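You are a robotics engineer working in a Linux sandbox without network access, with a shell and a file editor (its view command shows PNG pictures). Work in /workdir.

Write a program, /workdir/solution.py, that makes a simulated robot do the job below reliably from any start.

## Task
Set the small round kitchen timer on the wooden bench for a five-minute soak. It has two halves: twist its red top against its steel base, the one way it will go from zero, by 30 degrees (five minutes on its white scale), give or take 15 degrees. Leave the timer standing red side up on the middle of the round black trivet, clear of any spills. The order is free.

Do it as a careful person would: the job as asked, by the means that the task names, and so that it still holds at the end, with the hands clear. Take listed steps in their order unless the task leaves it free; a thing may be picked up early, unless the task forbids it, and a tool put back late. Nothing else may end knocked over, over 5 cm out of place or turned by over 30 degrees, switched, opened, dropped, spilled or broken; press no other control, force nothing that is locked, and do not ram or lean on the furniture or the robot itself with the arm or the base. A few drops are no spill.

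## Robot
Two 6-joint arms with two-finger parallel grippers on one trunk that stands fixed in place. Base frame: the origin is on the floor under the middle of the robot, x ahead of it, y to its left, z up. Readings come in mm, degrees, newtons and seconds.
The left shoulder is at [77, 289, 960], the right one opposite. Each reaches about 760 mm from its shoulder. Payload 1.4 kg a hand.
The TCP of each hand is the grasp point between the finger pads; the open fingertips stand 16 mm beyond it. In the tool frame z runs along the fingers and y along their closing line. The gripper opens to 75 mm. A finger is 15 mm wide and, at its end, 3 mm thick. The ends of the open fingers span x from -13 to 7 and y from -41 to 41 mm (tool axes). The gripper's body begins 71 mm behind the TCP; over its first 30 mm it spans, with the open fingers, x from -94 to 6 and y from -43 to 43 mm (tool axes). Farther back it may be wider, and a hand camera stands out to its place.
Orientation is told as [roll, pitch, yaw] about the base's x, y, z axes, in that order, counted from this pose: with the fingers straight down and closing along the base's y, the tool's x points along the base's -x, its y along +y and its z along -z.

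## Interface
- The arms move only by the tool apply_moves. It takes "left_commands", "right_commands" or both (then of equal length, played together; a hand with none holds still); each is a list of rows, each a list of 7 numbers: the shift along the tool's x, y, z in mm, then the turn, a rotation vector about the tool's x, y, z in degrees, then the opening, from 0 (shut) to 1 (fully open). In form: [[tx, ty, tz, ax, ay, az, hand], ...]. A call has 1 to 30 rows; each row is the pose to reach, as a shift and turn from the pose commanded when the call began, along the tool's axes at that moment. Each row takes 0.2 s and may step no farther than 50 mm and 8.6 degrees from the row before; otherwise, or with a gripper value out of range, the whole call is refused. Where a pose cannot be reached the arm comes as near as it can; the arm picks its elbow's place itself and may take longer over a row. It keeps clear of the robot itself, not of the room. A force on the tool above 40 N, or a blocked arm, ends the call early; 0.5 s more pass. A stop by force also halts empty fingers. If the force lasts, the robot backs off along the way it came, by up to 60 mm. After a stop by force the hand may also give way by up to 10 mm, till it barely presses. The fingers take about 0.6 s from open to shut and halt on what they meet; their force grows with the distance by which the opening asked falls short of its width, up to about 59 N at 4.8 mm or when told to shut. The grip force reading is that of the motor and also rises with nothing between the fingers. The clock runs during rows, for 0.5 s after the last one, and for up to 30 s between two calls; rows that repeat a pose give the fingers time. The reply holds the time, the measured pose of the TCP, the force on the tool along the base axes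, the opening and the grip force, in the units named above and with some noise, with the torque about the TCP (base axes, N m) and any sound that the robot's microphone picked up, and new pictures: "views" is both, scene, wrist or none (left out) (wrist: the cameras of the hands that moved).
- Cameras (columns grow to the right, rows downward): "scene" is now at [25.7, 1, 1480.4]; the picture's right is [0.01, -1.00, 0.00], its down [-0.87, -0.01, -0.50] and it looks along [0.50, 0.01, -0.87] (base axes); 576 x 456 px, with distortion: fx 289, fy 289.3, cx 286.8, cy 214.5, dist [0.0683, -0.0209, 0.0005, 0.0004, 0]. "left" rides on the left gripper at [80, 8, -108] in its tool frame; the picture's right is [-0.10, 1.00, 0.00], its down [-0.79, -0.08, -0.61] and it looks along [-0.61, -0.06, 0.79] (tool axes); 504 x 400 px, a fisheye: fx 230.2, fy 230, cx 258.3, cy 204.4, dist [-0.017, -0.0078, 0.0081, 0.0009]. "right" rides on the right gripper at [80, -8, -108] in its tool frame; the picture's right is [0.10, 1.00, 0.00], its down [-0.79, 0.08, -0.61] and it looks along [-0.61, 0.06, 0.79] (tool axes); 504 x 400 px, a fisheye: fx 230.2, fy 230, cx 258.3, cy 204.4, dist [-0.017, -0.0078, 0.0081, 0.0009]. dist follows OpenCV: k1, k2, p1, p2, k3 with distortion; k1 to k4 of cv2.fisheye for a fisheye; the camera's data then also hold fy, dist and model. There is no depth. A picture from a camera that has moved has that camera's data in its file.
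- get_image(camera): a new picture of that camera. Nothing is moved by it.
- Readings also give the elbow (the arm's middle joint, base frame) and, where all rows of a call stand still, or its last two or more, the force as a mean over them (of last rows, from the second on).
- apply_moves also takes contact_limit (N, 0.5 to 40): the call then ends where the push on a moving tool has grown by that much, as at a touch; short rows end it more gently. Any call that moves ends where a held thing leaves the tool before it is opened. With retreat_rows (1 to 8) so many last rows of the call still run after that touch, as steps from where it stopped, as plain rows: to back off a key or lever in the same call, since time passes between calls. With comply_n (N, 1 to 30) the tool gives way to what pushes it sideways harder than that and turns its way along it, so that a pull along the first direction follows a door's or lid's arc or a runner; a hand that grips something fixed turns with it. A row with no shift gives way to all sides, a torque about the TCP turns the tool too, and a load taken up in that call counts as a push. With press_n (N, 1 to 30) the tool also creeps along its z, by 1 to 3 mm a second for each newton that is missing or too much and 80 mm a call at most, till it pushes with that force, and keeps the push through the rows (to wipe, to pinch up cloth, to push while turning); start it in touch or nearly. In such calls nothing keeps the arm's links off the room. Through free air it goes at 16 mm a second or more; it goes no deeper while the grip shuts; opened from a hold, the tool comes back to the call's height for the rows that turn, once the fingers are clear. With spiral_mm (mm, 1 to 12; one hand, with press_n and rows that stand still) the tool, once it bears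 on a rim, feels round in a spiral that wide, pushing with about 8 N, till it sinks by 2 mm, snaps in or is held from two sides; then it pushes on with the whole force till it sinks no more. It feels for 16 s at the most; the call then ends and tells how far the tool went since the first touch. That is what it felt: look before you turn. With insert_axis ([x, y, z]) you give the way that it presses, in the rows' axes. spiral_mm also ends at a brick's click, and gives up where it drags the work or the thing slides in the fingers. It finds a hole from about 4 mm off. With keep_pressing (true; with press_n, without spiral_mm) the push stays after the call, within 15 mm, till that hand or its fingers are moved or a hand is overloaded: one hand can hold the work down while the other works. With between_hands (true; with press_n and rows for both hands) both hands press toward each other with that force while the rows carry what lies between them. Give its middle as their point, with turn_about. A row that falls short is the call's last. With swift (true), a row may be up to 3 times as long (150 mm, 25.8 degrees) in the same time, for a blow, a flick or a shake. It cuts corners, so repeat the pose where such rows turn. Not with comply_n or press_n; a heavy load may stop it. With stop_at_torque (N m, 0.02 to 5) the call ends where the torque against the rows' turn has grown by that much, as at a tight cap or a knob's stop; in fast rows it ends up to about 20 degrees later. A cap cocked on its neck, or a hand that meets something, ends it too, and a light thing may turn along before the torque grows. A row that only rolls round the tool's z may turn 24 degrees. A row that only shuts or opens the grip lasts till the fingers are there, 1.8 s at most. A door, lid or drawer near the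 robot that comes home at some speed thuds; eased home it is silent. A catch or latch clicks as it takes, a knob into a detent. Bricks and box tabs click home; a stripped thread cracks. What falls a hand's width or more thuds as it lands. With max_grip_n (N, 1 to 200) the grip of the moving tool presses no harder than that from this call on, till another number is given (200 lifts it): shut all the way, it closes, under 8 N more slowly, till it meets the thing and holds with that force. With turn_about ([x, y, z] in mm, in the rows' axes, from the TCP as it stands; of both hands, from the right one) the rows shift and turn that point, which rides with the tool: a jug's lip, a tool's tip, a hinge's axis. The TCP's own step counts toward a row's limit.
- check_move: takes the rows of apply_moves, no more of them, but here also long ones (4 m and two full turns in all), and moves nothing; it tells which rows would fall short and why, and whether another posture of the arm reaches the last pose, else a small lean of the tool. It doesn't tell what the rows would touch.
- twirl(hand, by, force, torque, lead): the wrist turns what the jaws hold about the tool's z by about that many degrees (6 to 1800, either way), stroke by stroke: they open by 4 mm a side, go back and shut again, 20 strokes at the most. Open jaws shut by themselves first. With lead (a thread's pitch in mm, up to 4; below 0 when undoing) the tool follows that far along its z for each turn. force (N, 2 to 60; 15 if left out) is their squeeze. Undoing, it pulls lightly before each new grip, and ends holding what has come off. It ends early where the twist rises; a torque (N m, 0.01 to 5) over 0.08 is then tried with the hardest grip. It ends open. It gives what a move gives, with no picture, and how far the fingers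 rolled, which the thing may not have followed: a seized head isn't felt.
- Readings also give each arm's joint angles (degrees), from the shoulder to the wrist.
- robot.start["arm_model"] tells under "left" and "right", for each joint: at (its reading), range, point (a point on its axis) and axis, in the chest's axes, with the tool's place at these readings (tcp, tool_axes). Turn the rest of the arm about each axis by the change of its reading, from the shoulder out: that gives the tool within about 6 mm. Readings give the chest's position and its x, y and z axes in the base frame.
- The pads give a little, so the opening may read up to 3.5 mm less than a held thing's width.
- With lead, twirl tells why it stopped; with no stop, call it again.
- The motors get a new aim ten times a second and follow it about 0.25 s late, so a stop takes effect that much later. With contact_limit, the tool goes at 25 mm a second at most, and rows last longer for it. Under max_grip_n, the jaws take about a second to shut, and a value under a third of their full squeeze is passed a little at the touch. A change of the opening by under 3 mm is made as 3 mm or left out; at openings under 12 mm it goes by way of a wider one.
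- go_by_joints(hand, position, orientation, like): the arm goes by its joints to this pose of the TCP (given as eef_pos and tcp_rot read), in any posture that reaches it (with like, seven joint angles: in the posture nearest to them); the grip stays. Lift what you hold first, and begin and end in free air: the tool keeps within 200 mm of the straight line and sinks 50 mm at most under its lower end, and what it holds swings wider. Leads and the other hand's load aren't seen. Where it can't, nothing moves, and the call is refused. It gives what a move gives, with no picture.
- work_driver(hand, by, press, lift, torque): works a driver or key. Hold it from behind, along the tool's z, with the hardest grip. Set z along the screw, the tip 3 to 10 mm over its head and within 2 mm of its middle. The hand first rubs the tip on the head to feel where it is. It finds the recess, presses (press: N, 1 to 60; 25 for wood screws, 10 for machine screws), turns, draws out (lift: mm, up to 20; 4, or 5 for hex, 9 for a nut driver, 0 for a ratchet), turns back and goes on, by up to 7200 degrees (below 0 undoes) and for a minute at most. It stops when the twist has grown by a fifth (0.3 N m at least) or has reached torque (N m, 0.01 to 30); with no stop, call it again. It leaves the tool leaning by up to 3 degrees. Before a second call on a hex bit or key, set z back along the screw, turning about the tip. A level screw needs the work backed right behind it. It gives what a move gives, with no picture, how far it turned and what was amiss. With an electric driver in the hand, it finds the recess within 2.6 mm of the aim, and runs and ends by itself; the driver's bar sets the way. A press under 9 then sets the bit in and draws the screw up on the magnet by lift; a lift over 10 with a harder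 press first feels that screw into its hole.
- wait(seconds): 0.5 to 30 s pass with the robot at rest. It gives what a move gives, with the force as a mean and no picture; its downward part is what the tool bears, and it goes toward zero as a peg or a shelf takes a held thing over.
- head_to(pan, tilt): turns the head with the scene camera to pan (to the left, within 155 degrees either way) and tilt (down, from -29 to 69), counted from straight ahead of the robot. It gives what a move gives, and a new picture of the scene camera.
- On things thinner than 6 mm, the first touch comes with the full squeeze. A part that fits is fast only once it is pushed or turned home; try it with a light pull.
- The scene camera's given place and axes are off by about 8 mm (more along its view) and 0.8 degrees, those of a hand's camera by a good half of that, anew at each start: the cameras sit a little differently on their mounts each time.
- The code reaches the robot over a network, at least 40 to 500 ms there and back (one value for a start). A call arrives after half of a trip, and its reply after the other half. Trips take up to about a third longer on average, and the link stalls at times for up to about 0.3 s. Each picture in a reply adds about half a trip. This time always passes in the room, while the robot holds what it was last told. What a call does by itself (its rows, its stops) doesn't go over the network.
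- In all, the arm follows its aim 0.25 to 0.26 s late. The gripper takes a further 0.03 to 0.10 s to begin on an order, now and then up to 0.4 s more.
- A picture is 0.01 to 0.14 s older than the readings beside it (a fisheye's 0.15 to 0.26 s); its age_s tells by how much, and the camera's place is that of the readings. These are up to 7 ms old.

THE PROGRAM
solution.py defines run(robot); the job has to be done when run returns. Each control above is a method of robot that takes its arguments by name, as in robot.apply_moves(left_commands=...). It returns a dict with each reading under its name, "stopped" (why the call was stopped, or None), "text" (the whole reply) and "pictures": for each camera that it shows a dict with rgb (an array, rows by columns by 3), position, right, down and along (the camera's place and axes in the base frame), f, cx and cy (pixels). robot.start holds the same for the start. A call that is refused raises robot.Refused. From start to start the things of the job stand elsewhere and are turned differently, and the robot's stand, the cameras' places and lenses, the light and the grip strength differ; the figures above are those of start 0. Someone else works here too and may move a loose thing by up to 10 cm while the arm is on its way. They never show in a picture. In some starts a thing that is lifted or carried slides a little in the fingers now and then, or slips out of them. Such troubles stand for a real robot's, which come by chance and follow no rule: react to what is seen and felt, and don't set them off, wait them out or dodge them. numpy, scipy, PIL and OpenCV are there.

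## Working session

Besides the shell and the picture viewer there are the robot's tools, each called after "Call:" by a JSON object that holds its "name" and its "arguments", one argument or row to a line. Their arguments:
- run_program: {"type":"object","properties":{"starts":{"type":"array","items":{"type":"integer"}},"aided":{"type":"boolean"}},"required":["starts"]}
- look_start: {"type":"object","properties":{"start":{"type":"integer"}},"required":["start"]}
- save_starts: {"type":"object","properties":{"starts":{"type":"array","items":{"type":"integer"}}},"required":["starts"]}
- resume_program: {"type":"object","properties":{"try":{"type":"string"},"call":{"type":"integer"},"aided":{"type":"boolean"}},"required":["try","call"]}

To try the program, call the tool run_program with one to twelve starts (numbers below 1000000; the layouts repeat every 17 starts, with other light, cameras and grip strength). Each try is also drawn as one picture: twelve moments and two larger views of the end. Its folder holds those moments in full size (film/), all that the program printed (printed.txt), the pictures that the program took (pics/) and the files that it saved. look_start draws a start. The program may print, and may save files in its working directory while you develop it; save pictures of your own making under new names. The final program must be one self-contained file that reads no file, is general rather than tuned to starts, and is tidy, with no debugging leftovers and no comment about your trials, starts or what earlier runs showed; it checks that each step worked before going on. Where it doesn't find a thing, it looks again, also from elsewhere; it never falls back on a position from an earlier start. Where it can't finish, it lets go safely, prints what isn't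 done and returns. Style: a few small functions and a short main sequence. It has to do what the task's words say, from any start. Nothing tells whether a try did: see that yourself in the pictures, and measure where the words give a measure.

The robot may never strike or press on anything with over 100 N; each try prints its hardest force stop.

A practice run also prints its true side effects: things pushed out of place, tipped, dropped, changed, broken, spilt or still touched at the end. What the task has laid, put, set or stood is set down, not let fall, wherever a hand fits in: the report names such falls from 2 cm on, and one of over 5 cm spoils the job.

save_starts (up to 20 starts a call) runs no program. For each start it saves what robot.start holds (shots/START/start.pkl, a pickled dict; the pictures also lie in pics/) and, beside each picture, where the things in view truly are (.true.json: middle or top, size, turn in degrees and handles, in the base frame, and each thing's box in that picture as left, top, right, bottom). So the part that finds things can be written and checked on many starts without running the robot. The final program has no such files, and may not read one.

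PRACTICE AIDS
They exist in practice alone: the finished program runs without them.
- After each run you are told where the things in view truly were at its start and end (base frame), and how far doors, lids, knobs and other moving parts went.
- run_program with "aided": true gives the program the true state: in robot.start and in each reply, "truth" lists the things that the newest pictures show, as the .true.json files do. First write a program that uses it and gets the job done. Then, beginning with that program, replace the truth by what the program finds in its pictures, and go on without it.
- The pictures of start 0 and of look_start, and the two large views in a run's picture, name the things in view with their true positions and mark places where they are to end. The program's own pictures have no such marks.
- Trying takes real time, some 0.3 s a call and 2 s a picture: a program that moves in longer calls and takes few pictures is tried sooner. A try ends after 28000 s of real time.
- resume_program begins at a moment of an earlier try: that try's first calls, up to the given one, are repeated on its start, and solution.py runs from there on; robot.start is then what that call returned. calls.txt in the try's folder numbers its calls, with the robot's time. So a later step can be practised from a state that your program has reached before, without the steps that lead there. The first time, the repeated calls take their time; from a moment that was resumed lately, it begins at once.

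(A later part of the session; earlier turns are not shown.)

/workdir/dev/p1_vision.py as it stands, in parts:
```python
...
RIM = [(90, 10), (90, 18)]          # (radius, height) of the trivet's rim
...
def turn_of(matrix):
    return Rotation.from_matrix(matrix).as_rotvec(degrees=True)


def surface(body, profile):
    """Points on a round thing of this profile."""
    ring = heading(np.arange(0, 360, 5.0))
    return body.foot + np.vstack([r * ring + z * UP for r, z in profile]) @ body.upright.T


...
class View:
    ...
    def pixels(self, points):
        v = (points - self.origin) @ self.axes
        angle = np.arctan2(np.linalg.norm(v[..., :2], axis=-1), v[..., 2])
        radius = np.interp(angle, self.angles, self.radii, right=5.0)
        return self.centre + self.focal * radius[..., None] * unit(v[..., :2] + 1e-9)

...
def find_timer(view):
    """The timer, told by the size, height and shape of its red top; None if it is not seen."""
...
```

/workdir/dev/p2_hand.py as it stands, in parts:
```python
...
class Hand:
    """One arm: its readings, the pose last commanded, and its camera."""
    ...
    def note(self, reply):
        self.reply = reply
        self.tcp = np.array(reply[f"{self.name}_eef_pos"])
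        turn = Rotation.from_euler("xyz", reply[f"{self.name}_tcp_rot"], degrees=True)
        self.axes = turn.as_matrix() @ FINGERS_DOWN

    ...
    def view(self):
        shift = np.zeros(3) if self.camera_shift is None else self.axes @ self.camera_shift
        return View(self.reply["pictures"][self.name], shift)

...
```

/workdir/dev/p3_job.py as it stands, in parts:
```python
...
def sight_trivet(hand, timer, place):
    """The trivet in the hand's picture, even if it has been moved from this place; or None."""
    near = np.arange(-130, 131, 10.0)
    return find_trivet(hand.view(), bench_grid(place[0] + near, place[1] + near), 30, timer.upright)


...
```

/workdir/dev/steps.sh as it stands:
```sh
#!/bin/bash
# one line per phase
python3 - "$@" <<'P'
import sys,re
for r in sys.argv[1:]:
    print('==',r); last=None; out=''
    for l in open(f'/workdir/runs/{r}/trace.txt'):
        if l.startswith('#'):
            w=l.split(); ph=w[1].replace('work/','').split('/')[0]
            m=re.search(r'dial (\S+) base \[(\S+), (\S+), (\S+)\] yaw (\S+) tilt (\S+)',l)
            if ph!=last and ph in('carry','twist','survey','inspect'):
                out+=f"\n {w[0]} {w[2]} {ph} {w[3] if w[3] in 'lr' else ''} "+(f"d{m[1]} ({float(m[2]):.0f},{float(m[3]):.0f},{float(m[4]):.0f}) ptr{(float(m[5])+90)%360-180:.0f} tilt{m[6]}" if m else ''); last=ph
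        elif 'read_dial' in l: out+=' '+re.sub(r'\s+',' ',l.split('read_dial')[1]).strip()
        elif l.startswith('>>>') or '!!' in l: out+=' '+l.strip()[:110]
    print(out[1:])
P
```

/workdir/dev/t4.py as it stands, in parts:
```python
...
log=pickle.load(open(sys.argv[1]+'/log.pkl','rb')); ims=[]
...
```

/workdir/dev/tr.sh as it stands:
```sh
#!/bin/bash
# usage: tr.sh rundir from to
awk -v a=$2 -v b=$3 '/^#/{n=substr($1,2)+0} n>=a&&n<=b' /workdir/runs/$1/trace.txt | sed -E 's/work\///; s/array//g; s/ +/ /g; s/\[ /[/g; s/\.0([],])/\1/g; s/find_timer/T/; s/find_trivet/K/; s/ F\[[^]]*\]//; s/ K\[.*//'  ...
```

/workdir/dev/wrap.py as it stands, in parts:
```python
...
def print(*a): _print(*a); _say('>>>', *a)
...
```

```bash
cd /workdir; echo S7; dev/tr.sh 009_start7 48 66; echo S3; dev/tr.sh 009_start3 4 20;  echo S12; dev/tr.sh 009_start12 48 60; echo S3b; dev/tr.sh 009_start3 78 86
```

```text
S7

#48 carry/grasp/hover t103.5 r p[506. 81.8 840.7] r[-1.9 -35.1 42.6] lag[1.7 0.2 7.5] w75.0 dial 31.5 base [500, 90, 757] yaw -48.0 tilt 0 | T (([504.1, 81.9, 734.3]), ([-2. , -0.3]))
#49 carry/grasp t105.6 r p[503.5 83.1 821.8] r[-1.9 -33.7 42.8] lag[1.5 -1.7 6. ] w75.0 dial 31.3 base [500, 90, 757] yaw -48.0 tilt 0 | T (([504.4, 83.6, 735. ]), ([-2. , -0.6]))
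#50 carry/grasp t107.6 r p[504.7 87.7 804. ] r[-1.9 -34.1 43.1] lag[2.5 0. 9. ] w75.0 dial 31.1 base [500, 90, 757] yaw -48.0 tilt 0 | T (([504.8, 84.7, 735.3]), ([-1.9, -0.8]))
#51 carry/grasp t109.8 r p[504.3 87.8 790.1] r[-1.9 -34.1 43.1] lag[2.8 1.4 9.9] w75.0 dial 30.9 base [500, 90, 757] yaw -48.0 tilt 0 | T (([503.8, 84.9, 735.5]), ([-2.1, -0.3]))
#52 carry/grasp/set_opening t111.9 r p[504.4 87.7 790. ] r[-2. -34.1 43.1] lag[2.9 1.3 9.8] w60.6 dial 30.8 base [500, 90, 757] yaw -48.0 tilt 0
#53 carry/lift t113.8 r p[495.6 79.9 793.3] r[-1.9 -30.8 43.1] lag[-5.9 -6.5 -21.9] w60.6 dial 30.3 base [489, 81, 759] yaw -49.0 tilt 3
#54 carry/lift t115.6 r p[493.8 78.4 822.6] r[-1.8 -30. 43.1] lag[-7.7 -8. -24.3] w60.6 dial 30.1 base [487, 79, 788] yaw -49.0 tilt 4
#55 carry/travel t117.3 r p[508.4 33.7 829.7] r[-2.2 -31.8 37.9] lag[-8.2 -4.4 -18. ] w60.6 dial 29.9 base [502, 37, 796] yaw -54.0 tilt 2
#56 carry/travel t118.9 r p[524.3 -17. 826.2] r[-2.2 -32.7 32.1] lag[-7.9 -3. -16. ] w60.6 dial 29.8 base [519, -13, 793] yaw -60.0 tilt 2
#57 carry/travel t120.9 r p[538.1 -66.6 824. ] r[-2.1 -33.8 26. ] lag[-8.8 -2.9 -17. ] w60.6 dial 29.6 base [534, -63, 792] yaw -66.0 tilt 0 | T (([537.9, -68.9, 769.6]), ([-2.4, 0.3])) | K (([544.6, -71.9, 732.3]), ([-3.6, 1.8]))
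#58 carry/centre_over/travel t122.8 r p[544.4 -67.1 829.6] r[-1.8 -34.6 25.7] lag[-10.4 -2.7 -11.2] w60.6 dial 29.4 base [540, -63, 798] yaw -67.0 tilt 1 | T (([543.7, -69.2, 775.2]), ([-2.1, 0. ])) | K None
#59 carry/travel t124.8 r p[534.2 -17.2 832.7] r[-2.1 -35.2 31.5] lag[-7.3 -4.4 -6.6] w60.6 dial 29.2 base [530, -14, 801] yaw -61.0 tilt 1
#60 carry/travel t126.4 r p[518.3 34.9 827.2] r[-1.8 -34.3 37.2] lag[-6.7 -5.6 -5.9] w60.6 dial 29.0 base [514, 38, 795] yaw -56.0 tilt 0
#61 carry/travel t128.4 r p[505.1 87.7 826. ] r[-1.9 -34.1 43. ] lag[-6. -5.6 -4.9] w60.6 dial 28.8 base [501, 90, 793] yaw -50.0 tilt 0
#62 carry/set_down t130.4 r p[506.6 89. 813.6] r[-1.9 -34.3 43. ] lag[-4.5 -4.3 -2.3] w60.6 dial 28.6 base [502, 92, 781] yaw -51.0 tilt 0
#63 carry/set_down t132.3 r p[507. 89.3 799.9] r[-1.9 -34.4 43. ] lag[-4.1 -4. -1. ] w60.6 dial 28.4 base [503, 92, 767] yaw -51.0 tilt 0
#64 carry/set_down t133.9 r p[506.6 89.5 794.5] r[-2. -34.3 43. ] lag[-4.5 -3.8 -1.4] w60.6 dial 28.3 base [502, 92, 761] yaw -51.0 tilt 0
#65 carry/set_down t135.2 r p[506.4 90. 790. ] r[-2. -34.4 43.1] lag[-4.7 -3.3 -0.9] w60.6 dial 28.2 base [502, 92, 757] yaw -51.0 tilt 0
#66 carry/set_down t136.7 r p[508.1 90.6 790.4] r[-2. -34.9 43.1] lag[-3. -2.7 4.5] w60.6 dial 28.0 base [504, 93, 758] yaw -51.0 tilt 1

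S3

#4 inspect/hover t10.8 l p[608.7 211.9 887. ] r[-0.2 -30. -9.3] lag[-2.5 1. 3. ] w75.0 dial 0.0 base [610, 210, 757] yaw 65.0 tilt 0 | T (([616.4, 201.1, 742.8]), ([-2.5, -3. ]))
#5 inspect/hover t12.2 l p[617.9 202.5 846.1] r[-1.8 -34. -8.9] lag[1.5 1.4 4.3] w75.0 dial 0.0 base [659, 177, 757] yaw 66.0 tilt 0 | T (([663.3, 171.7, 746.2]), ([-3. , -2.6])) | read_dial None
#6 inspect/hover t13.7 l p[668. 172.1 858.8] r[-2.5 -35.2 -10.4] lag[4.7 0.4 13.6] w75.0 dial 0.0 base [659, 177, 757] yaw 66.0 tilt 0 | T (([683.8, 165.6, 773.1]), ([-3. , -6.2])) | read_dial None
#7 inspect/hover t14.7 l p[666.2 171.5 850.1] r[-2.3 -33.7 -10.7] lag[-17.6 5.9 -22. ] w75.0 dial 0.0 base [659, 177, 757] yaw 66.0 tilt 0 | !! left hand out of reach, approached as far as the arm can: row 1 (row 1: the arm is stretched; short by 8.0
#8 inspect/hover t16.4 l p[676.4 165.2 842.1] r[-1.2 -44.4 -11.5] lag[-1.4 -0.7 -14. ] w75.0 dial 0.0 base [659, 177, 757] yaw 66.0 tilt 0 | T (([631.5, 168.5, 715.2]), ([-3.1, 1.4])) | read_dial None
#9 inspect/hover t19.2 l p[633.2 167.3 820.2] r[-3.8 -43.3 37.5] lag[1.7 -1.2 6. ] w75.0 dial 0.0 base [659, 177, 757] yaw 66.0 tilt 0 | T (([667. , 169.6, 747. ]), ([-2.2, -5.2])) | read_dial None
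#10 inspect/hover t23.1 l p[668.9 167.4 853.2] r[4. -52.2 -48.5] lag[1.9 -2.2 7.2] w75.0 dial 0.0 base [659, 177, 757] yaw 66.0 tilt 0 | T (([656.5, 172.1, 744.9]), ([-3.7, -0.3])) | read_dial None
#11 carry/grasp/hover t26.4 l p[659. 171. 850.8] r[-5.9 -41.1 19.7] lag[2.5 -1.1 6.9] w75.0 dial 0.0 base [659, 177, 757] yaw 66.0 tilt 0 | T (([666.3, 166.4, 745.7]), ([-2.7, -3.8]))
#12 carry/grasp t27.9 l p[660.7 170.2 834.3] r[-5. -43.3 20.1] lag[2.8 -1.6 6.8] w75.0 dial 0.0 base [659, 177, 757] yaw 66.0 tilt 0 | T (([665.7, 166.7, 746.3]), ([-3.1, -4.4]))
#13 carry/grasp t29.3 l p[662.2 169.7 817.2] r[-5.4 -43.8 20.4] lag[4.3 -2.2 12. ] w75.0 dial 0.0 base [659, 177, 757] yaw 66.0 tilt 0 | T (([664. , 167.7, 746.3]), ([-3.1, -4.2]))
#14 carry/grasp t30.8 l p[660.4 170. 799.6] r[-5.3 -43.7 20.4] lag[4.6 -2.8 11.5] w75.0 dial 0.0 base [659, 177, 757] yaw 66.0 tilt 0 | T (([662.7, 168.2, 745.8]), ([-3.4, -3.8]))
#15 carry/grasp/set_opening t32.4 l p[660.8 170.9 799.4] r[-5.3 -43.9 20.4] lag[5. -1.9 11.3] w60.8 dial 0.2 base [660, 175, 757] yaw 66.0 tilt 0
#16 carry/lift t33.6 l p[650.7 173.4 801.6] r[-2.9 -41.6 18.8] lag[-5.1 0.6 -15.7] w60.8 dial 0.1 base [647, 178, 759] yaw 66.0 tilt 3
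#17 carry/lift t34.8 l p[647.6 174.7 821.2] r[-2.1 -40.6 18.2] lag[-8.2 1.9 -23.2] w60.8 dial 0.1 base [643, 180, 777] yaw 66.0 tilt 4
#18 carry/lift t35.6 l p[647.9 174.2 828.9] r[-2.1 -40.6 18.2] lag[-7.9 1.4 -22.9] w60.8 dial 0.1 base [644, 179, 785] yaw 66.0 tilt 4
#19 carry/travel t37.2 l p[597.9 142.1 834.2] r[-5. -40.7 -5.6] lag[-5.9 2.9 -17.5] w60.8 dial 0.1 base [596, 147, 791] yaw 40.0 tilt 4
#20 carry/travel t38.5 l p[567. 114.9 843. ] r[-5.7 -43.6 -24.6] lag[17.1 10.7 -3.3] w0.0 stopped in row 4 (left hand): the held thing left the tool; the commanded pose is now the measured one dial 0.1 base [586, 132, 757] yaw 32.0 tilt 0 | !! stoppe

S12

#48 carry/grasp/hover t86.2 r p[467.2 19.8 846.4] r[2.5 -31.8 34.5] lag[-1.5 -1.3 -8.1] w74.5 dial 34.3 base [469, -6, 757] yaw -57.0 tilt 0 | T (([469.7, 17.8, 757. ]), ([6.7, -5.3]))
#49 carry/grasp t87.9 r p[461.8 8.2 846.3] r[2.9 -33.4 33.6] lag[-1.1 -0.5 -6.8] w74.5 dial 34.2 base [469, -6, 757] yaw -57.0 tilt 0 | T (([468.8, 16.6, 759.1]), ([6.3, -4.9]))
#50 carry/grasp t89.6 r p[467.4 11.8 841.6] r[3.1 -35.5 33.5] lag[3.2 1.9 10.4] w74.5 dial 34.0 base [469, -6, 757] yaw -57.0 tilt 0 | T (([467.6, 15.9, 757.5]), ([6.3, -4.7]))
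#51 carry/grasp t91.0 r p[455.7 3.6 838.1] r[2.9 -31.6 33.9] lag[-1.5 -0.5 2.8] w74.5 dial 33.9 base [469, -6, 757] yaw -57.0 tilt 0 | T (([468.4, 16. , 757.7]), ([6.4, -4.8]))
#52 carry/grasp t92.5 r p[459.8 5.4 843.5] r[3. -32.2 33.8] lag[-2.6 -1.2 0.4] w74.5 dial 33.7 base [469, -6, 757] yaw -57.0 tilt 0 | T (([468.6, 15.9, 758.2]), ([6.3, -4.8]))
#53 carry/grasp t94.1 r p[462.4 7.9 824.8] r[3. -32. 33.8] lag[-3.3 -2. 1.7] w74.5 dial 33.5 base [469, -6, 757] yaw -57.0 tilt 0 | T (([467. , 15. , 757.2]), ([6.4, -4.6]))
#54 carry/grasp t95.8 r p[465.7 10.7 813.7] r[3. -32.5 33.8] lag[-0.3 -0.2 4.7] w74.5 dial 33.4 base [469, -6, 757] yaw -57.0 tilt 0 | T (([466.1, 13.5, 756.8]), ([6.1, -4.9]))
#55 carry/grasp t97.3 r p[463. 9.3 807.7] r[3. -32.5 33.8] lag[1.2 1.3 2.1] w74.5 dial 33.2 base [469, -6, 757] yaw -57.0 tilt 0 | T (([465.6, 13.8, 757.7]), ([6.5, -5. ]))
#56 carry/grasp t98.7 r p[459.2 6.7 804.1] r[3. -31.7 33.8] lag[-0.5 0.4 -4.9] w74.5 dial 33.1 base [469, -6, 757] yaw -57.0 tilt 0 | T (([465.4, 13.2, 758.5]), ([6.4, -5.1]))
#57 carry/grasp t100.3 r p[457.3 4.8 807.2] r[2.9 -31.2 33.8] lag[-3.8 -2.1 -9.6] w74.5 dial 32.9 base [469, -6, 757] yaw -57.0 tilt 0 | T (([465.9, 13.5, 759.3]), ([6.5, -5. ]))
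#58 carry/grasp t101.7 r p[463.6 9.3 818. ] r[3. -31.9 33.8] lag[-1.5 -0.2 -4.4] w74.5 dial 32.8 base [469, -6, 757] yaw -57.0 tilt 0 | T (([466.9, 13.8, 757.7]), ([6. , -4.9]))
#59 carry/grasp t103.3 r p[464. 9.3 815.5] r[3. -32.3 33.8] lag[0.2 0.9 -0.1] w74.5 dial 32.6 base [469, -6, 757] yaw -57.0 tilt 0 | T (([466.5, 13.8, 757.4]), ([6.1, -4.9]))
#60 carry/grasp t104.8 r p[461.5 7.8 810.5] r[3. -32.1 33.8] lag[-0.2 0.6 -0.4] w74.5 dial 32.5 base [469, -6, 757] yaw -57.0 tilt 0 | T (([465.8, 13.4, 758. ]), ([6.3, -4.9])) |>>> Trouble: the fingers do not get round the timer

S3b

#78 carry/set_down t134.2 r p[540.4 -88.3 825.5] r[1. -29. 34.6] lag[-2.2 -3.4 -3. ] w60.5 dial 34.1 base [540, -87, 784] yaw -70.0 tilt 1
#79 carry/set_down t135.2 r p[538.8 -88.7 818.4] r[1. -28.7 34.5] lag[-3.8 -3.8 -4.1] w60.5 dial 34.0 base [538, -88, 777] yaw -70.0 tilt 1
#80 carry/set_down t136.2 r p[540.7 -88.1 817. ] r[0.9 -29.2 34.6] lag[-1.9 -3.2 -0.5] w60.5 dial 33.7 base [540, -87, 776] yaw -70.0 tilt 1
#81 carry/set_down t137.2 r p[540.8 -88.2 816.7] r[0.9 -29.2 34.6] lag[-1.8 -3.3 4.2] w60.5 dial 33.6 base [540, -87, 776] yaw -71.0 tilt 1
#82 carry/set_down t138.2 r p[541. -88.2 816.6] r[0.9 -29.3 34.6] lag[-1.6 -3.3 9.1] w60.5 dial 33.4 base [541, -87, 776] yaw -71.0 tilt 1
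#83 carry/set_down/let_go t138.9 r p[541. -88.6 817.1] r[0.8 -29.2 34.7] lag[0. -0.4 0.5] w60.5 dial 33.3 base [541, -88, 776] yaw -71.0 tilt 1
#84 carry/set_down/let_go/set_opening t139.9 r p[541.1 -88.7 817.1] r[0.7 -29.2 34.7] lag[0.1 -0.5 0.5] w75.0 dial 33.2 base [541, -88, 775] yaw -71.0 tilt 0
#85 carry/set_down/let_go t141.5 r p[538.8 -90.6 863. ] r[1. -27.9 34.6] lag[-2.3 -1.9 -14.1] w75.0 dial 33.0 base [541, -88, 775] yaw -71.0 tilt 0
#86 inspect/hover t142.9 r p[539.6 -94.8 849.4] r[-0.4 -28.9 23.9] lag[0.8 -4.2 -7.6] w75.0 dial 32.9 base [541, -88, 775] yaw -71.0 tilt 0 | T (([540.3, -85. , 762.9]), ([1. , -1.7])) | read_dial [-157. 31.6] | K (([534. , -86.4, 747.4]), ([5.3, -12
```

```bash
cd /workdir; echo S5; dev/tr.sh 009_start5 31 38; echo S8; dev/tr.sh 009_start8 43 51; dev/steps.sh 009_start{1,2,4,6,9,10,11}
```

```text
S5

#31 carry/grasp/hover t80.5 l p[479.2 172.1 846.8] r[1.8 -27.1 -72.5] lag[0.1 -0.6 2.8] w74.5 dial 33.6 base [478, 179, 757] yaw -173.0 tilt 0 | T (([479.5, 175.3, 743.6]), ([-3. , -1.1]))
#32 carry/grasp t82.4 l p[480.3 179.9 835.5] r[0.3 -28.3 -72. ] lag[2.6 -0.6 5.8] w74.5 dial 33.5 base [478, 179, 757] yaw -173.0 tilt 0 | T (([479.2, 176.1, 743.8]), ([-2.7, -0.9]))
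#33 carry/grasp t84.5 l p[479. 180.4 810.4] r[0.4 -28.3 -72.1] lag[3.5 0.5 6.5] w74.5 dial 33.2 base [478, 179, 757] yaw -173.0 tilt 0 | T (([478.6, 176.7, 744. ]), ([-2.4, -1. ]))
#34 carry/grasp t86.4 l p[477.4 179.2 797.7] r[0.4 -28.3 -72.3] lag[3.2 0.7 6.4] w74.5 dial 33.1 base [478, 179, 757] yaw -173.0 tilt 0 | T (([478.1, 176.4, 744.3]), ([-2.4, -1. ]))
#35 carry/grasp/set_opening t88.4 l p[477.2 179.4 796.8] r[0.5 -28.4 -72.2] lag[3. 0.9 5.5] w60.6 dial 32.9 base [479, 179, 757] yaw -173.0 tilt 0
#36 carry/lift t90.1 l p[467.6 180.8 809.6] r[-2. -27.1 -71.1] lag[-6.6 2.3 -12.4] w60.4 dial 32.7 base [467, 182, 769] yaw -173.0 tilt 3
#37 carry/lift t91.4 l p[467.9 181.3 825.2] r[-2.1 -27.1 -71. ] lag[-6.3 2.8 -14.7] w60.4 dial 32.6 base [467, 182, 784] yaw -173.0 tilt 3
#38 carry/travel t93.8 l p[465.8 123.3 833. ] r[0.3 -27.2 -42.2] lag[-2.4 1.9 -7.6] w0.0 stopped in row 6 (left hand): the held thing left the tool; the commanded pose is now the measured one dial 32.3 base [460, 125, 757] yaw -149.0 tilt 0 | !! stop

S8

#43 carry/grasp/hover t82.5 r p[472.9 20.7 855.6] r[-0.2 -31.6 36.4] lag[0.3 -1.2 3.9] w75.1 dial 30.2 base [470, 4, 757] yaw -57.0 tilt 0 | T (([472.4, 21.8, 752.2]), ([2.9, -4.8]))
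#44 carry/grasp t84.2 r p[466.6 17.7 842.6] r[-0.6 -30.5 36. ] lag[2. -0.7 5.8] w75.1 dial 30.0 base [470, 4, 757] yaw -57.0 tilt 0 | T (([471.6, 21.9, 752.9]), ([2.9, -4.8]))
#45 carry/grasp t86.2 r p[467.4 20. 820.3] r[-0.6 -30.6 36. ] lag[3.2 0.7 7.5] w75.1 dial 29.8 base [470, 4, 757] yaw -57.0 tilt 0 | T (([469.3, 21. , 752.5]), ([2.4, -4.6]))
#46 carry/grasp t87.9 r p[463.4 18.6 806.6] r[-0.6 -30.6 36. ] lag[1.7 0.5 7.8] w75.1 dial 29.6 base [470, 4, 757] yaw -57.0 tilt 0 | T (([468.8, 20.7, 753. ]), ([2.5, -4.9]))
#47 carry/grasp/set_opening t89.7 r p[463.3 18.1 805.3] r[-0.8 -30.4 36.1] lag[1.6 0. 6.5] w60.9 dial 29.5 base [469, 5, 757] yaw -57.0 tilt 0
#48 carry/lift t91.2 r p[457.6 13.2 807.6] r[-0.9 -28.2 36.2] lag[-4.1 -4.9 -13.2] w60.9 dial 29.3 base [462, -1, 758] yaw -57.0 tilt 2
#49 carry/lift t92.4 r p[455.6 11.2 822.1] r[-1. -27.4 36.2] lag[-6.1 -6.9 -18.4] w60.9 dial 29.2 base [459, -3, 773] yaw -57.0 tilt 3
#50 carry/lift t93.4 r p[455.5 11. 826.5] r[-1. -27.2 36.2] lag[-6.2 -7.1 -19.2] w60.9 dial 29.1 base [459, -3, 777] yaw -57.0 tilt 3
#51 carry/travel t95.3 r p[481.7 -30.4 835.5] r[-0.9 -29.7 31.1] lag[-3. -0.8 -10.4] w0.0 stopped in row 3 (right hand): the held thing left the tool; the commanded pose is now the measured one dial 28.9 base [484, -50, 757] yaw -55.0 tilt 0 | !! sto

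== 009_start1
 #1 t2.2 survey l d0.0 (603,133,757) ptr107 tilt0
 #4 t10.9 inspect l d0.0 (603,133,757) ptr107 tilt0 [109.6 -1.3] [108.9 -2.6]
 #8 t17.7 twist l d0.0 (550,55,757) ptr112 tilt0
 #19 t38.4 inspect l d35.4 (550,54,757) ptr110 tilt0 [106.9 32.5]
 #20 t40.7 carry l d35.2 (550,54,757) ptr110 tilt0
 #40 t73.6 inspect r d31.4 (506,81,757) ptr-163 tilt0 [-163.2 29.8] [195.9 29.6] [-163.1 27.9]
 #51 t99.1 carry r d28.8 (506,81,757) ptr-163 tilt0
 #73 t127.5 inspect r d25.5 (481,-218,757) ptr-171 tilt0 [-171.5 24. ]
 #74 t129.2 twist r d25.3 (481,-218,757) ptr-171 tilt0
 #85 t146.6 inspect r d34.3 (482,-217,757) ptr-172 tilt0 [-173.2 32.6]
 #86 t148.0 carry r d34.2 (482,-217,757) ptr-172 tilt0
 #105 t172.7 inspect r d33.7 (554,-75,775) ptr-154 tilt0 [-154.6 32.3]
 #106 t173.7 survey r d33.6 (554,-75,775) ptr-154 tilt0 >>> The timer is set to five minutes and stands on the middle of the trivet.
== 009_start2
 #1 t2.9 survey l d0.0 (523,65,757) ptr167 tilt0
 #4 t11.0 inspect l d0.0 (523,65,757) ptr167 tilt0 [166.3 -0.3]
 #6 t14.5 twist l d0.0 (523,65,757) ptr167 tilt0
 #17 t34.6 inspect l d33.6 (523,65,757) ptr166 tilt0 [164.7 31.6] [-192.9 29.7]
 #24 t49.7 carry r d32.1 (523,65,757) ptr166 tilt0 >>> Trouble: the timer has been moved
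 #27 t54.0 survey r d31.6 (606,79,757) ptr166 tilt0
 #32 t66.4 inspect l d30.4 (606,79,757) ptr166 tilt0 [165.8 28.5]
 #34 t70.3 carry l d30.0 (606,79,757) ptr166 tilt0
 #54 t102.6 inspect r d25.7 (449,29,757) ptr-145 tilt0 [-142.2 24.3]
 #56 t106.0 twist r d25.4 (449,29,757) ptr-145 tilt0
 #67 t123.8 inspect r d33.7 (449,29,757) ptr-145 tilt0 [-142.4 32.7]
 #68 t125.2 carry r d33.6 (449,29,757) ptr-145 tilt0
 #86 t149.9 inspect r d31.0 (487,-116,775) ptr-162 tilt0 [-158.6 29.8]
 #87 t153.2 survey r d30.7 (487,-116,775) ptr-162 tilt0 >>> The timer is set to five minutes and stands on the middle of the trivet.
== 009_start4
 #1 t1.6 survey l d0.0 (601,188,757) ptr104 tilt0
 #4 t9.8 inspect l d0.0 (601,188,757) ptr104 tilt0 [103.4 -2.4]
 #6 t13.1 twist l d0.0 (601,188,757) ptr104 tilt0
 #17 t32.5 inspect l d34.5 (602,188,757) ptr102 tilt0 [103.5 33. ]
 #18 t34.8 carry l d34.3 (602,188,757) ptr102 tilt0
 #36 t58.7 inspect l d32.1 (434,-15,775) ptr138 tilt0 [138.9 31. ]
 #37 t62.4 survey l d31.8 (434,-15,775) ptr138 tilt0 >>> The timer is set to five minutes and stands on the middle of the trivet.
== 009_start6
 #1 t2.5 survey l d0.0 (469,175,757) ptr-139 tilt0
 #4 t10.5 inspect l d0.0 (469,175,757) ptr-139 tilt0 None [-137.7 -0.2]
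 #7 t18.4 twist l d0.0 (469,175,757) ptr-139 tilt0
 #18 t38.9 inspect l d33.4 (469,175,757) ptr-140 tilt0 None [-139. 31.5]
 #20 t45.8 carry l d32.7 (469,175,757) ptr-140 tilt0
 #41 t80.9 inspect r d29.2 (454,75,757) ptr-138 tilt0 [-141. 28.]
 #43 t84.5 twist r d28.9 (454,75,757) ptr-138 tilt0
 #54 t103.8 inspect r d32.7 (454,76,757) ptr-140 tilt0 [-142.8 31.7]
 #55 t105.4 carry r d32.5 (454,76,757) ptr-140 tilt0
 #77 t136.4 inspect r d29.3 (532,-48,775) ptr-152 tilt0 [-155. 28.]
 #78 t138.3 twist r d29.1 (532,-48,775) ptr-152 tilt0
 #89 t157.4 inspect r d33.8 (532,-48,775) ptr-153 tilt0 [-155.5 33. ]
 #90 t161.4 survey r d33.4 (532,-48,775) ptr-153 tilt0 >>> The timer is set to five minutes and stands on the middle of the trivet.
== 009_start9
 #1 t1.5 survey l d0.0 (402,188,757) ptr43 tilt0
 #4 t9.6 inspect l d0.0 (402,188,757) ptr43 tilt0 None None None
 #8 t24.6 carry l d0.0 (402,188,757) ptr43 tilt0 >>> Trouble: the timer has been moved
 #10 t27.2 survey l d0.0 (472,245,757) ptr41 tilt0
 #15 t36.7 inspect l d0.0 (472,245,757) ptr41 tilt0 None None None
 #19 t51.7 carry l d0.0 (472,245,757) ptr41 tilt0
 #38 t82.2 inspect l d0.1 (473,162,757) ptr-80 tilt0 None None None
 #41 t95.5 carry l d0.1 (473,162,757) ptr-80 tilt0
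 #60 t125.2 inspect l d0.0 (473,139,757) ptr167 tilt0 [166.9 -0.5]
 #61 t127.2 twist l d0.0 (473,139,757) ptr167 tilt0
 #72 t146.9 inspect l d33.7 (473,139,757) ptr166 tilt0 [166.4 32.4]
 #73 t148.5 carry l d33.6 (473,139,757) ptr166 tilt0
 #91 t173.2 inspect l d29.9 (475,-35,775) ptr137 tilt0 [137.1 28. ]
 #92 t174.3 survey l d29.8 (475,-35,775) ptr137 tilt0 >>> The timer is set to five minutes and stands on the middle of the trivet.
== 009_start10
 #1 t2.0 survey l d0.0 (424,128,757) ptr109 tilt0
 #4 t11.4 inspect r d0.0 (424,128,757) ptr109 tilt0 None None None
 #8 t20.7 carry r d0.0 (424,128,757) ptr109 tilt0
 #34 t57.9 inspect r d1.0 (555,-192,757) ptr-15 tilt0 None None None
 #37 t70.9 carry r d1.0 (555,-192,757) ptr-15 tilt0
 #55 t97.5 inspect r d1.0 (550,-195,757) ptr-126 tilt0 [-124.4 1.3]
 #56 t99.5 twist r d1.0 (550,-195,757) ptr-126 tilt0
 #67 t118.4 inspect r d32.5 (551,-194,757) ptr-127 tilt0 [-124.9 32.7]
 #68 t120.3 carry r d32.3 (551,-194,757) ptr-127 tilt0
 #86 t145.0 inspect r d32.6 (443,-84,775) ptr-150 tilt0 [-149.3 31.7]
 #87 t148.3 survey r d32.3 (443,-84,775) ptr-150 tilt0 >>> The timer is set to five minutes and stands on the middle of the trivet.
== 009_start11
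 #1 t1.2 survey l d0.0 (623,30,757) ptr-118 tilt0
 #4 t10.0 inspect l d0.0 (623,30,757) ptr-118 tilt0 None None None
 #8 t19.7 carry l d0.0 (623,30,757) ptr-118 tilt0
 #30 t55.4 inspect r d-0.0 (478,-1,757) ptr149 tilt0 None None [149. -2.6]
 #34 t68.5 twist r d-0.0 (478,-1,757) ptr149 tilt0
 #45 t87.7 inspect r d35.7 (478,-1,757) ptr148 tilt0 None None [148.3 33. ]
 #48 t97.5 carry r d34.7 (478,-1,757) ptr148 tilt0
 #68 t123.6 inspect r d30.0 (503,-143,775) ptr-166 tilt0 [-164.6 28.3]
 #69 t126.7 survey r d29.7 (503,-143,775) ptr-166 tilt0 >>> The timer is set to five minutes and stands on the middle of the trivet.
```

```bash
cd /workdir; python3 dev/t4.py runs/009_start3 5 6 8 9; cp dev/v.png dev/m1.png; cat > dev/t8.py <<'E'
import sys,pickle,json,time,glob; sys.path.insert(0,'dev')
exec(open('dev/p1_vision.py').read()+open('dev/p2_hand.py').read()+open('dev/p3_job.py').read())
np.set_printoptions(precision=1,suppress=True,linewidth=200)
_f=fit_outline; last={}
def fit_outline(*a):
    o=_f(*a); last['e']=a[1]; last['b']=o[0]; print('   fit',len(a[1]),o[1],o[0].foot,turn_of(o[0].upright)); return o
ims=[]
for arg in sys.argv[1:]:
    r,i=arg.split(':'); log=pickle.load(open('runs/'+r+'/log.pkl','rb'))
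    tag,kw,rep,ex=log[int(i)]; n=ex['hand']
    class R: start=log[0][2]
    h=Hand(R,n); h.note(rep); h.camera_shift=ex['shift']; v=h.view(); print(arg)
    t=find_timer(v); print(sight_trivet(h,t,t.foot) is not None)
    im=rep['pictures'][n]['rgb'][...,::-1].copy()
    P=lambda p:p.round().astype(np.int32)
    cv2.polylines(im,[cv2.convexHull(P(v.pixels(surface(last['b'],RIM))))],True,(255,255,0),1)
    for p in P(last['e']): cv2.circle(im,tuple(map(int,p)),1,(0,255,0),-1)
    ims.append(im[:330])
while len(ims)%2: ims.append(ims[0]*0)
cv2.imwrite('dev/v.png',np.vstack([np.hstack(ims[k:k+2]) for k in range(0,len(ims),2)]))
E
python3 dev/t8.py 009_start7:57 009_start7:58 009_start3:86 009_start3:106
```

```text
5
   fit 90 90 [663.3 171.7 746.2] [-3.  -2.6  0. ]
6
   fit 90 90 [683.8 165.6 773.1] [-3.  -6.2  0. ]
8
   fit 90 12 [1215.1 -495.5  740.4] [-3.2 -1.   0. ]
   fit 79 76 [631.5 168.5 715.2] [-3.1  1.4  0. ]
009_start7:57
   fit 83 10 [1068.4 -519.8  740.4] [ 0.7 -2.3  0. ]
   fit 72 67 [537.9 -68.9 769.6] [-2.4  0.3  0. ]
   fit 90 62 [544.8 -71.9 732. ] [-3.6  1.7  0. ]
   fit 87 63 [544.6 -71.9 732.2] [-3.6  1.8  0. ]
   fit 85 63 [544.6 -71.9 732.2] [-3.5  1.8  0. ]
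   fit 80 71 [544.6 -71.9 732.3] [-3.6  1.8  0. ]
True
009_start7:58
   fit 82 10 [1090.2 -537.6  740.6] [ 0.5 -2.7  0. ]
   fit 77 62 [543.7 -69.2 775.2] [-2.1  0.   0. ]
   fit 80 60 [545.  -72.8 731.7] [-3.5  1.6  0. ]
   fit 86 61 [545.1 -72.8 731.7] [-3.5  1.5  0. ]
   fit 86 62 [544.9 -72.8 731.8] [-3.6  1.6  0. ]
   fit 76 64 [545.  -72.8 731.7] [-3.5  1.5  0. ]
True
009_start3:86
   fit 90 17 [ 1974.7 -1074.4   740. ] [ 0.4 -2.9  0. ]
   fit 90 90 [540.3 -85.  762.9] [ 1.  -1.7  0. ]
   fit 74 44 [533.6 -87.4 742.3] [ 0.3 -0.8  0. ]
   fit 60 44 [533.5 -87.5 742. ] [-0.  -0.8  0. ]
   fit 54 46 [533.4 -87.5 742. ] [-0.  -0.8  0. ]
   fit 53 52 [533.5 -87.5 742. ] [-0.  -0.8  0. ]
True
009_start3:106
   fit 90 25 [1713.8 -924.5  740. ] [ 0.4 -3.5  0. ]
   fit 90 90 [536.4 -89.1 762.8] [ 0.9 -1.5  0. ]
   fit 72 28 [535.6 -88.6 746.3] [ 4.3 -5.5 -0. ]
   fit 71 31 [536.  -88.4 748. ] [ 5.9 -8.9  0. ]
   fit 64 28 [535.7 -88.4 747.4] [  3.6 -10.9   0.3]
   fit 51 35 [536.  -88.4 748.2] [  4.7 -10.    0.2]
TrueTraceback (most recent call last):
  File "/workdir/dev/t4.py", line 13, in <module>
    im=cv2.resize(rep['pictures'][n]['rgb'][y0:y0+120,x0:x0+160,::-1].copy(),None,fx=S,fy=S,interpolation=cv2.INTER_CUBIC)
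cv2.error: OpenCV(4.12.0) /io/opencv/modules/imgproc/src/resize.cpp:4208: error: (-215:Assertion failed) !ssize.empty() in function 'resize'
```

View /workdir/dev/m1.png

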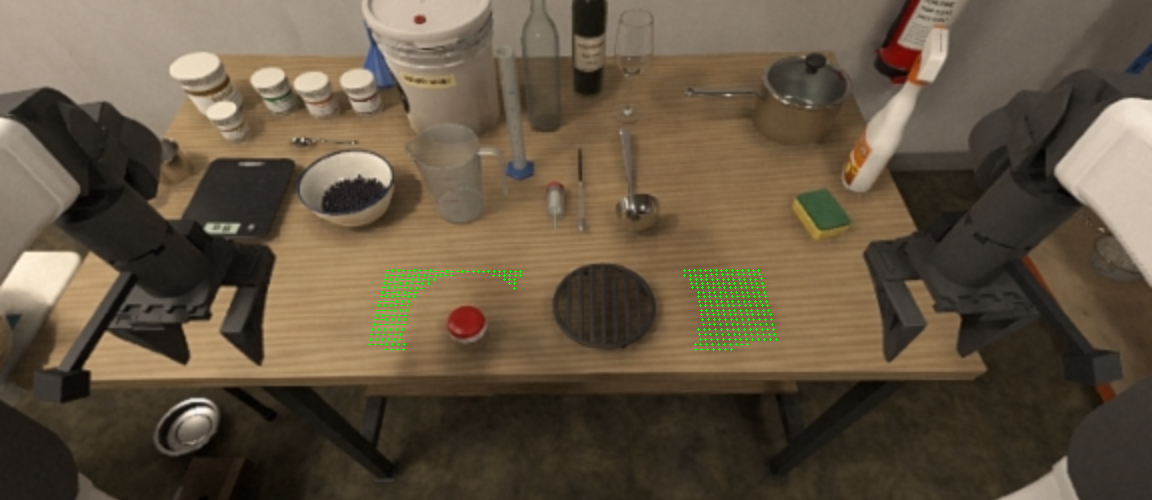

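View /workdir/dev/v.png

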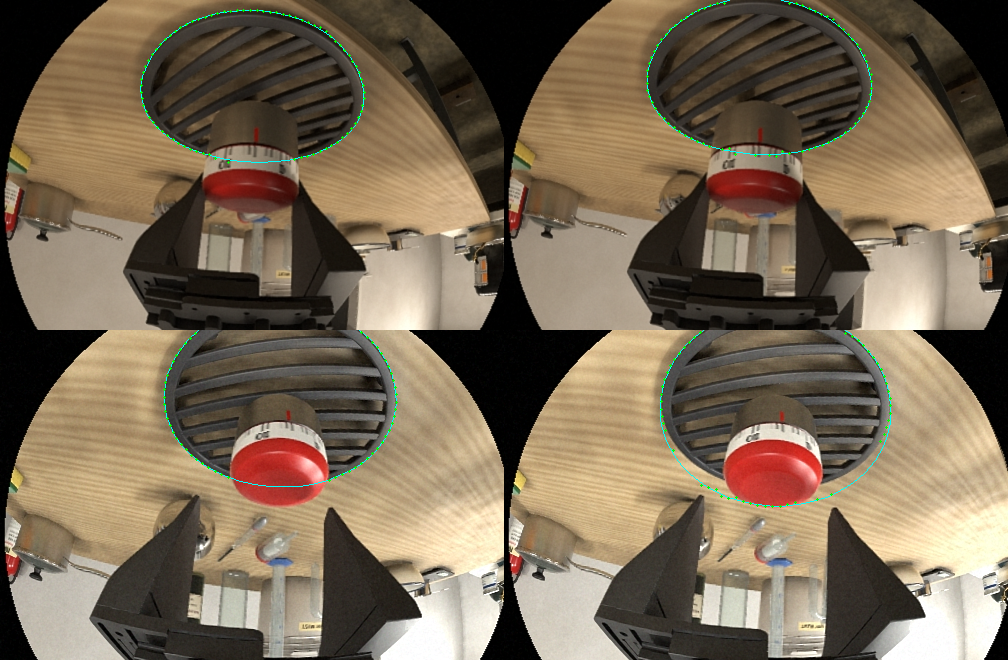

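```bash
cd /workdir; cat > dev/stats.py <<'E'
import sys,re,glob,numpy as np
np.set_printoptions(precision=1,suppress=True,linewidth=200)
errs=[];tilts=[];H=[];G=[];DD=[]
for r in sorted(sum([glob.glob('/workdir/runs/'+a) for a in sys.argv[1:]],[])):
    L=open(r+'/trace.txt').read().split('\n'); d=None; prev=None; hs=[]; ng=0; d0=None
    for l in L:
        m=re.search(r't(\d+\.\d+) .*dial (\S+) base \[(\S+), (\S+), (\S+)\] yaw (\S+) tilt (\S+)',l)
        if l.startswith('#'):
            tag=l.split()[1]
            if m:
                t,d,x,y,z,yaw,tilt=map(float,m.groups())
                if tag.endswith('grasp'): ng+=1
                if tag.endswith('grasp/set_opening'): G.append(ng); ng=0; d0=(t,d); hs=[]
                if tag.endswith('travel') and 'w0.0' not in l: hs.append(z-757)
                if tag.endswith('set_down/let_go') and prev and prev[0].endswith('set_down'):
                    tilts.append(tilt); H.append((min(hs),max(hs))); DD.append(d-max(0,d0[1]-0.1*(t-d0[0])))
                prev=(tag,)
        elif 'read_dial' in l and 'None' not in l and d is not None:
            errs.append(float(l.split('[')[1].strip(' ]').split()[1])-d)
print('dial err mean %.1f sd %.1f min %.1f max %.1f n %d'%(np.mean(errs),np.std(errs),min(errs),max(errs),len(errs)))
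print('tilt at set-down',sorted(map(int,tilts))); print('min carry h',sorted(int(h[0]) for h in H)); print('max carry h',sorted(int(h[1]) for h in H))
print('dial change by carry',np.sort(DD)); print('grasp pictures',np.bincount(G))
E
python3 dev/stats.py '009_*'; python3 - <<'E'
import pickle
log=pickle.load(open('/workdir/runs/009_start3/log.pkl','rb'))
for i in range(4,12): print(i,log[i][2]['left_joint angles'],log[i][2]['pictures']['left'].get('age_s'))
E
```

```text
dial err mean -1.3 sd 0.7 min -2.9 max 0.3 n 76
tilt at set-down [0, 0, 0, 0, 1, 1, 1, 1, 1, 1, 1, 1, 1, 1, 1, 1, 1, 2, 2, 2, 2, 2, 2, 2, 2, 2, 3, 3, 3, 3, 3, 4, 4, 4, 4, 5, 5, 5]
min carry h [19, 19, 22, 24, 24, 26, 26, 27, 29, 29, 30, 30, 30, 31, 32, 32, 32, 33, 33, 33, 33, 33, 34, 34, 34, 34, 35, 35, 35, 35, 35, 35, 35, 35, 35, 36, 37, 38]
max carry h [23, 28, 33, 34, 34, 34, 34, 35, 35, 35, 35, 35, 36, 36, 36, 38, 38, 38, 38, 38, 38, 39, 39, 40, 40, 41, 41, 42, 42, 42, 42, 43, 43, 43, 44, 44, 44, 46]
dial change by carry [-4.8 -2.2 -1.7 -1.  -0.8 -0.7 -0.4 -0.3 -0.3 -0.2 -0.2 -0.1 -0.1 -0.1 -0.1 -0.   0.   0.   0.   0.   0.1  0.1  0.1  0.1  0.1  0.1  0.1  0.1  0.2  0.2  0.5  1.   1.3  1.4  1.5  1.6  2.1  2.9]
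grasp pictures [ 0  0  0 54  5  2  1  0  2  0  0  0  0  0  0  0  0  0  0  0  0  1]
4 [9.0, 49.7, 0.0, 57.1, 43.1, 89.7, -0.2] 0.196
5 [9.4, 50.3, 0.0, 66.9, 28.7, 88.5, 0.4] 0.205
6 [11.3, 70.2, 0.0, 26.4, 48.2, 88.0, 0.7] 0.2
7 [11.4, 74.8, 0.0, 18.6, 52.9, 88.1, 0.6] 0.194
8 [12.1, 59.4, 0.0, 55.8, 20.5, 89.3, 0.5] 0.223
9 [19.1, 59.6, 0.0, 57.6, 32.0, 122.4, 45.9] 0.219
10 [6.7, 55.8, 0.0, 63.5, 14.6, 61.7, -27.6] 0.207
11 [14.8, 58.2, 0.0, 53.9, 29.3, 106.6, 26.5] 0.211
```

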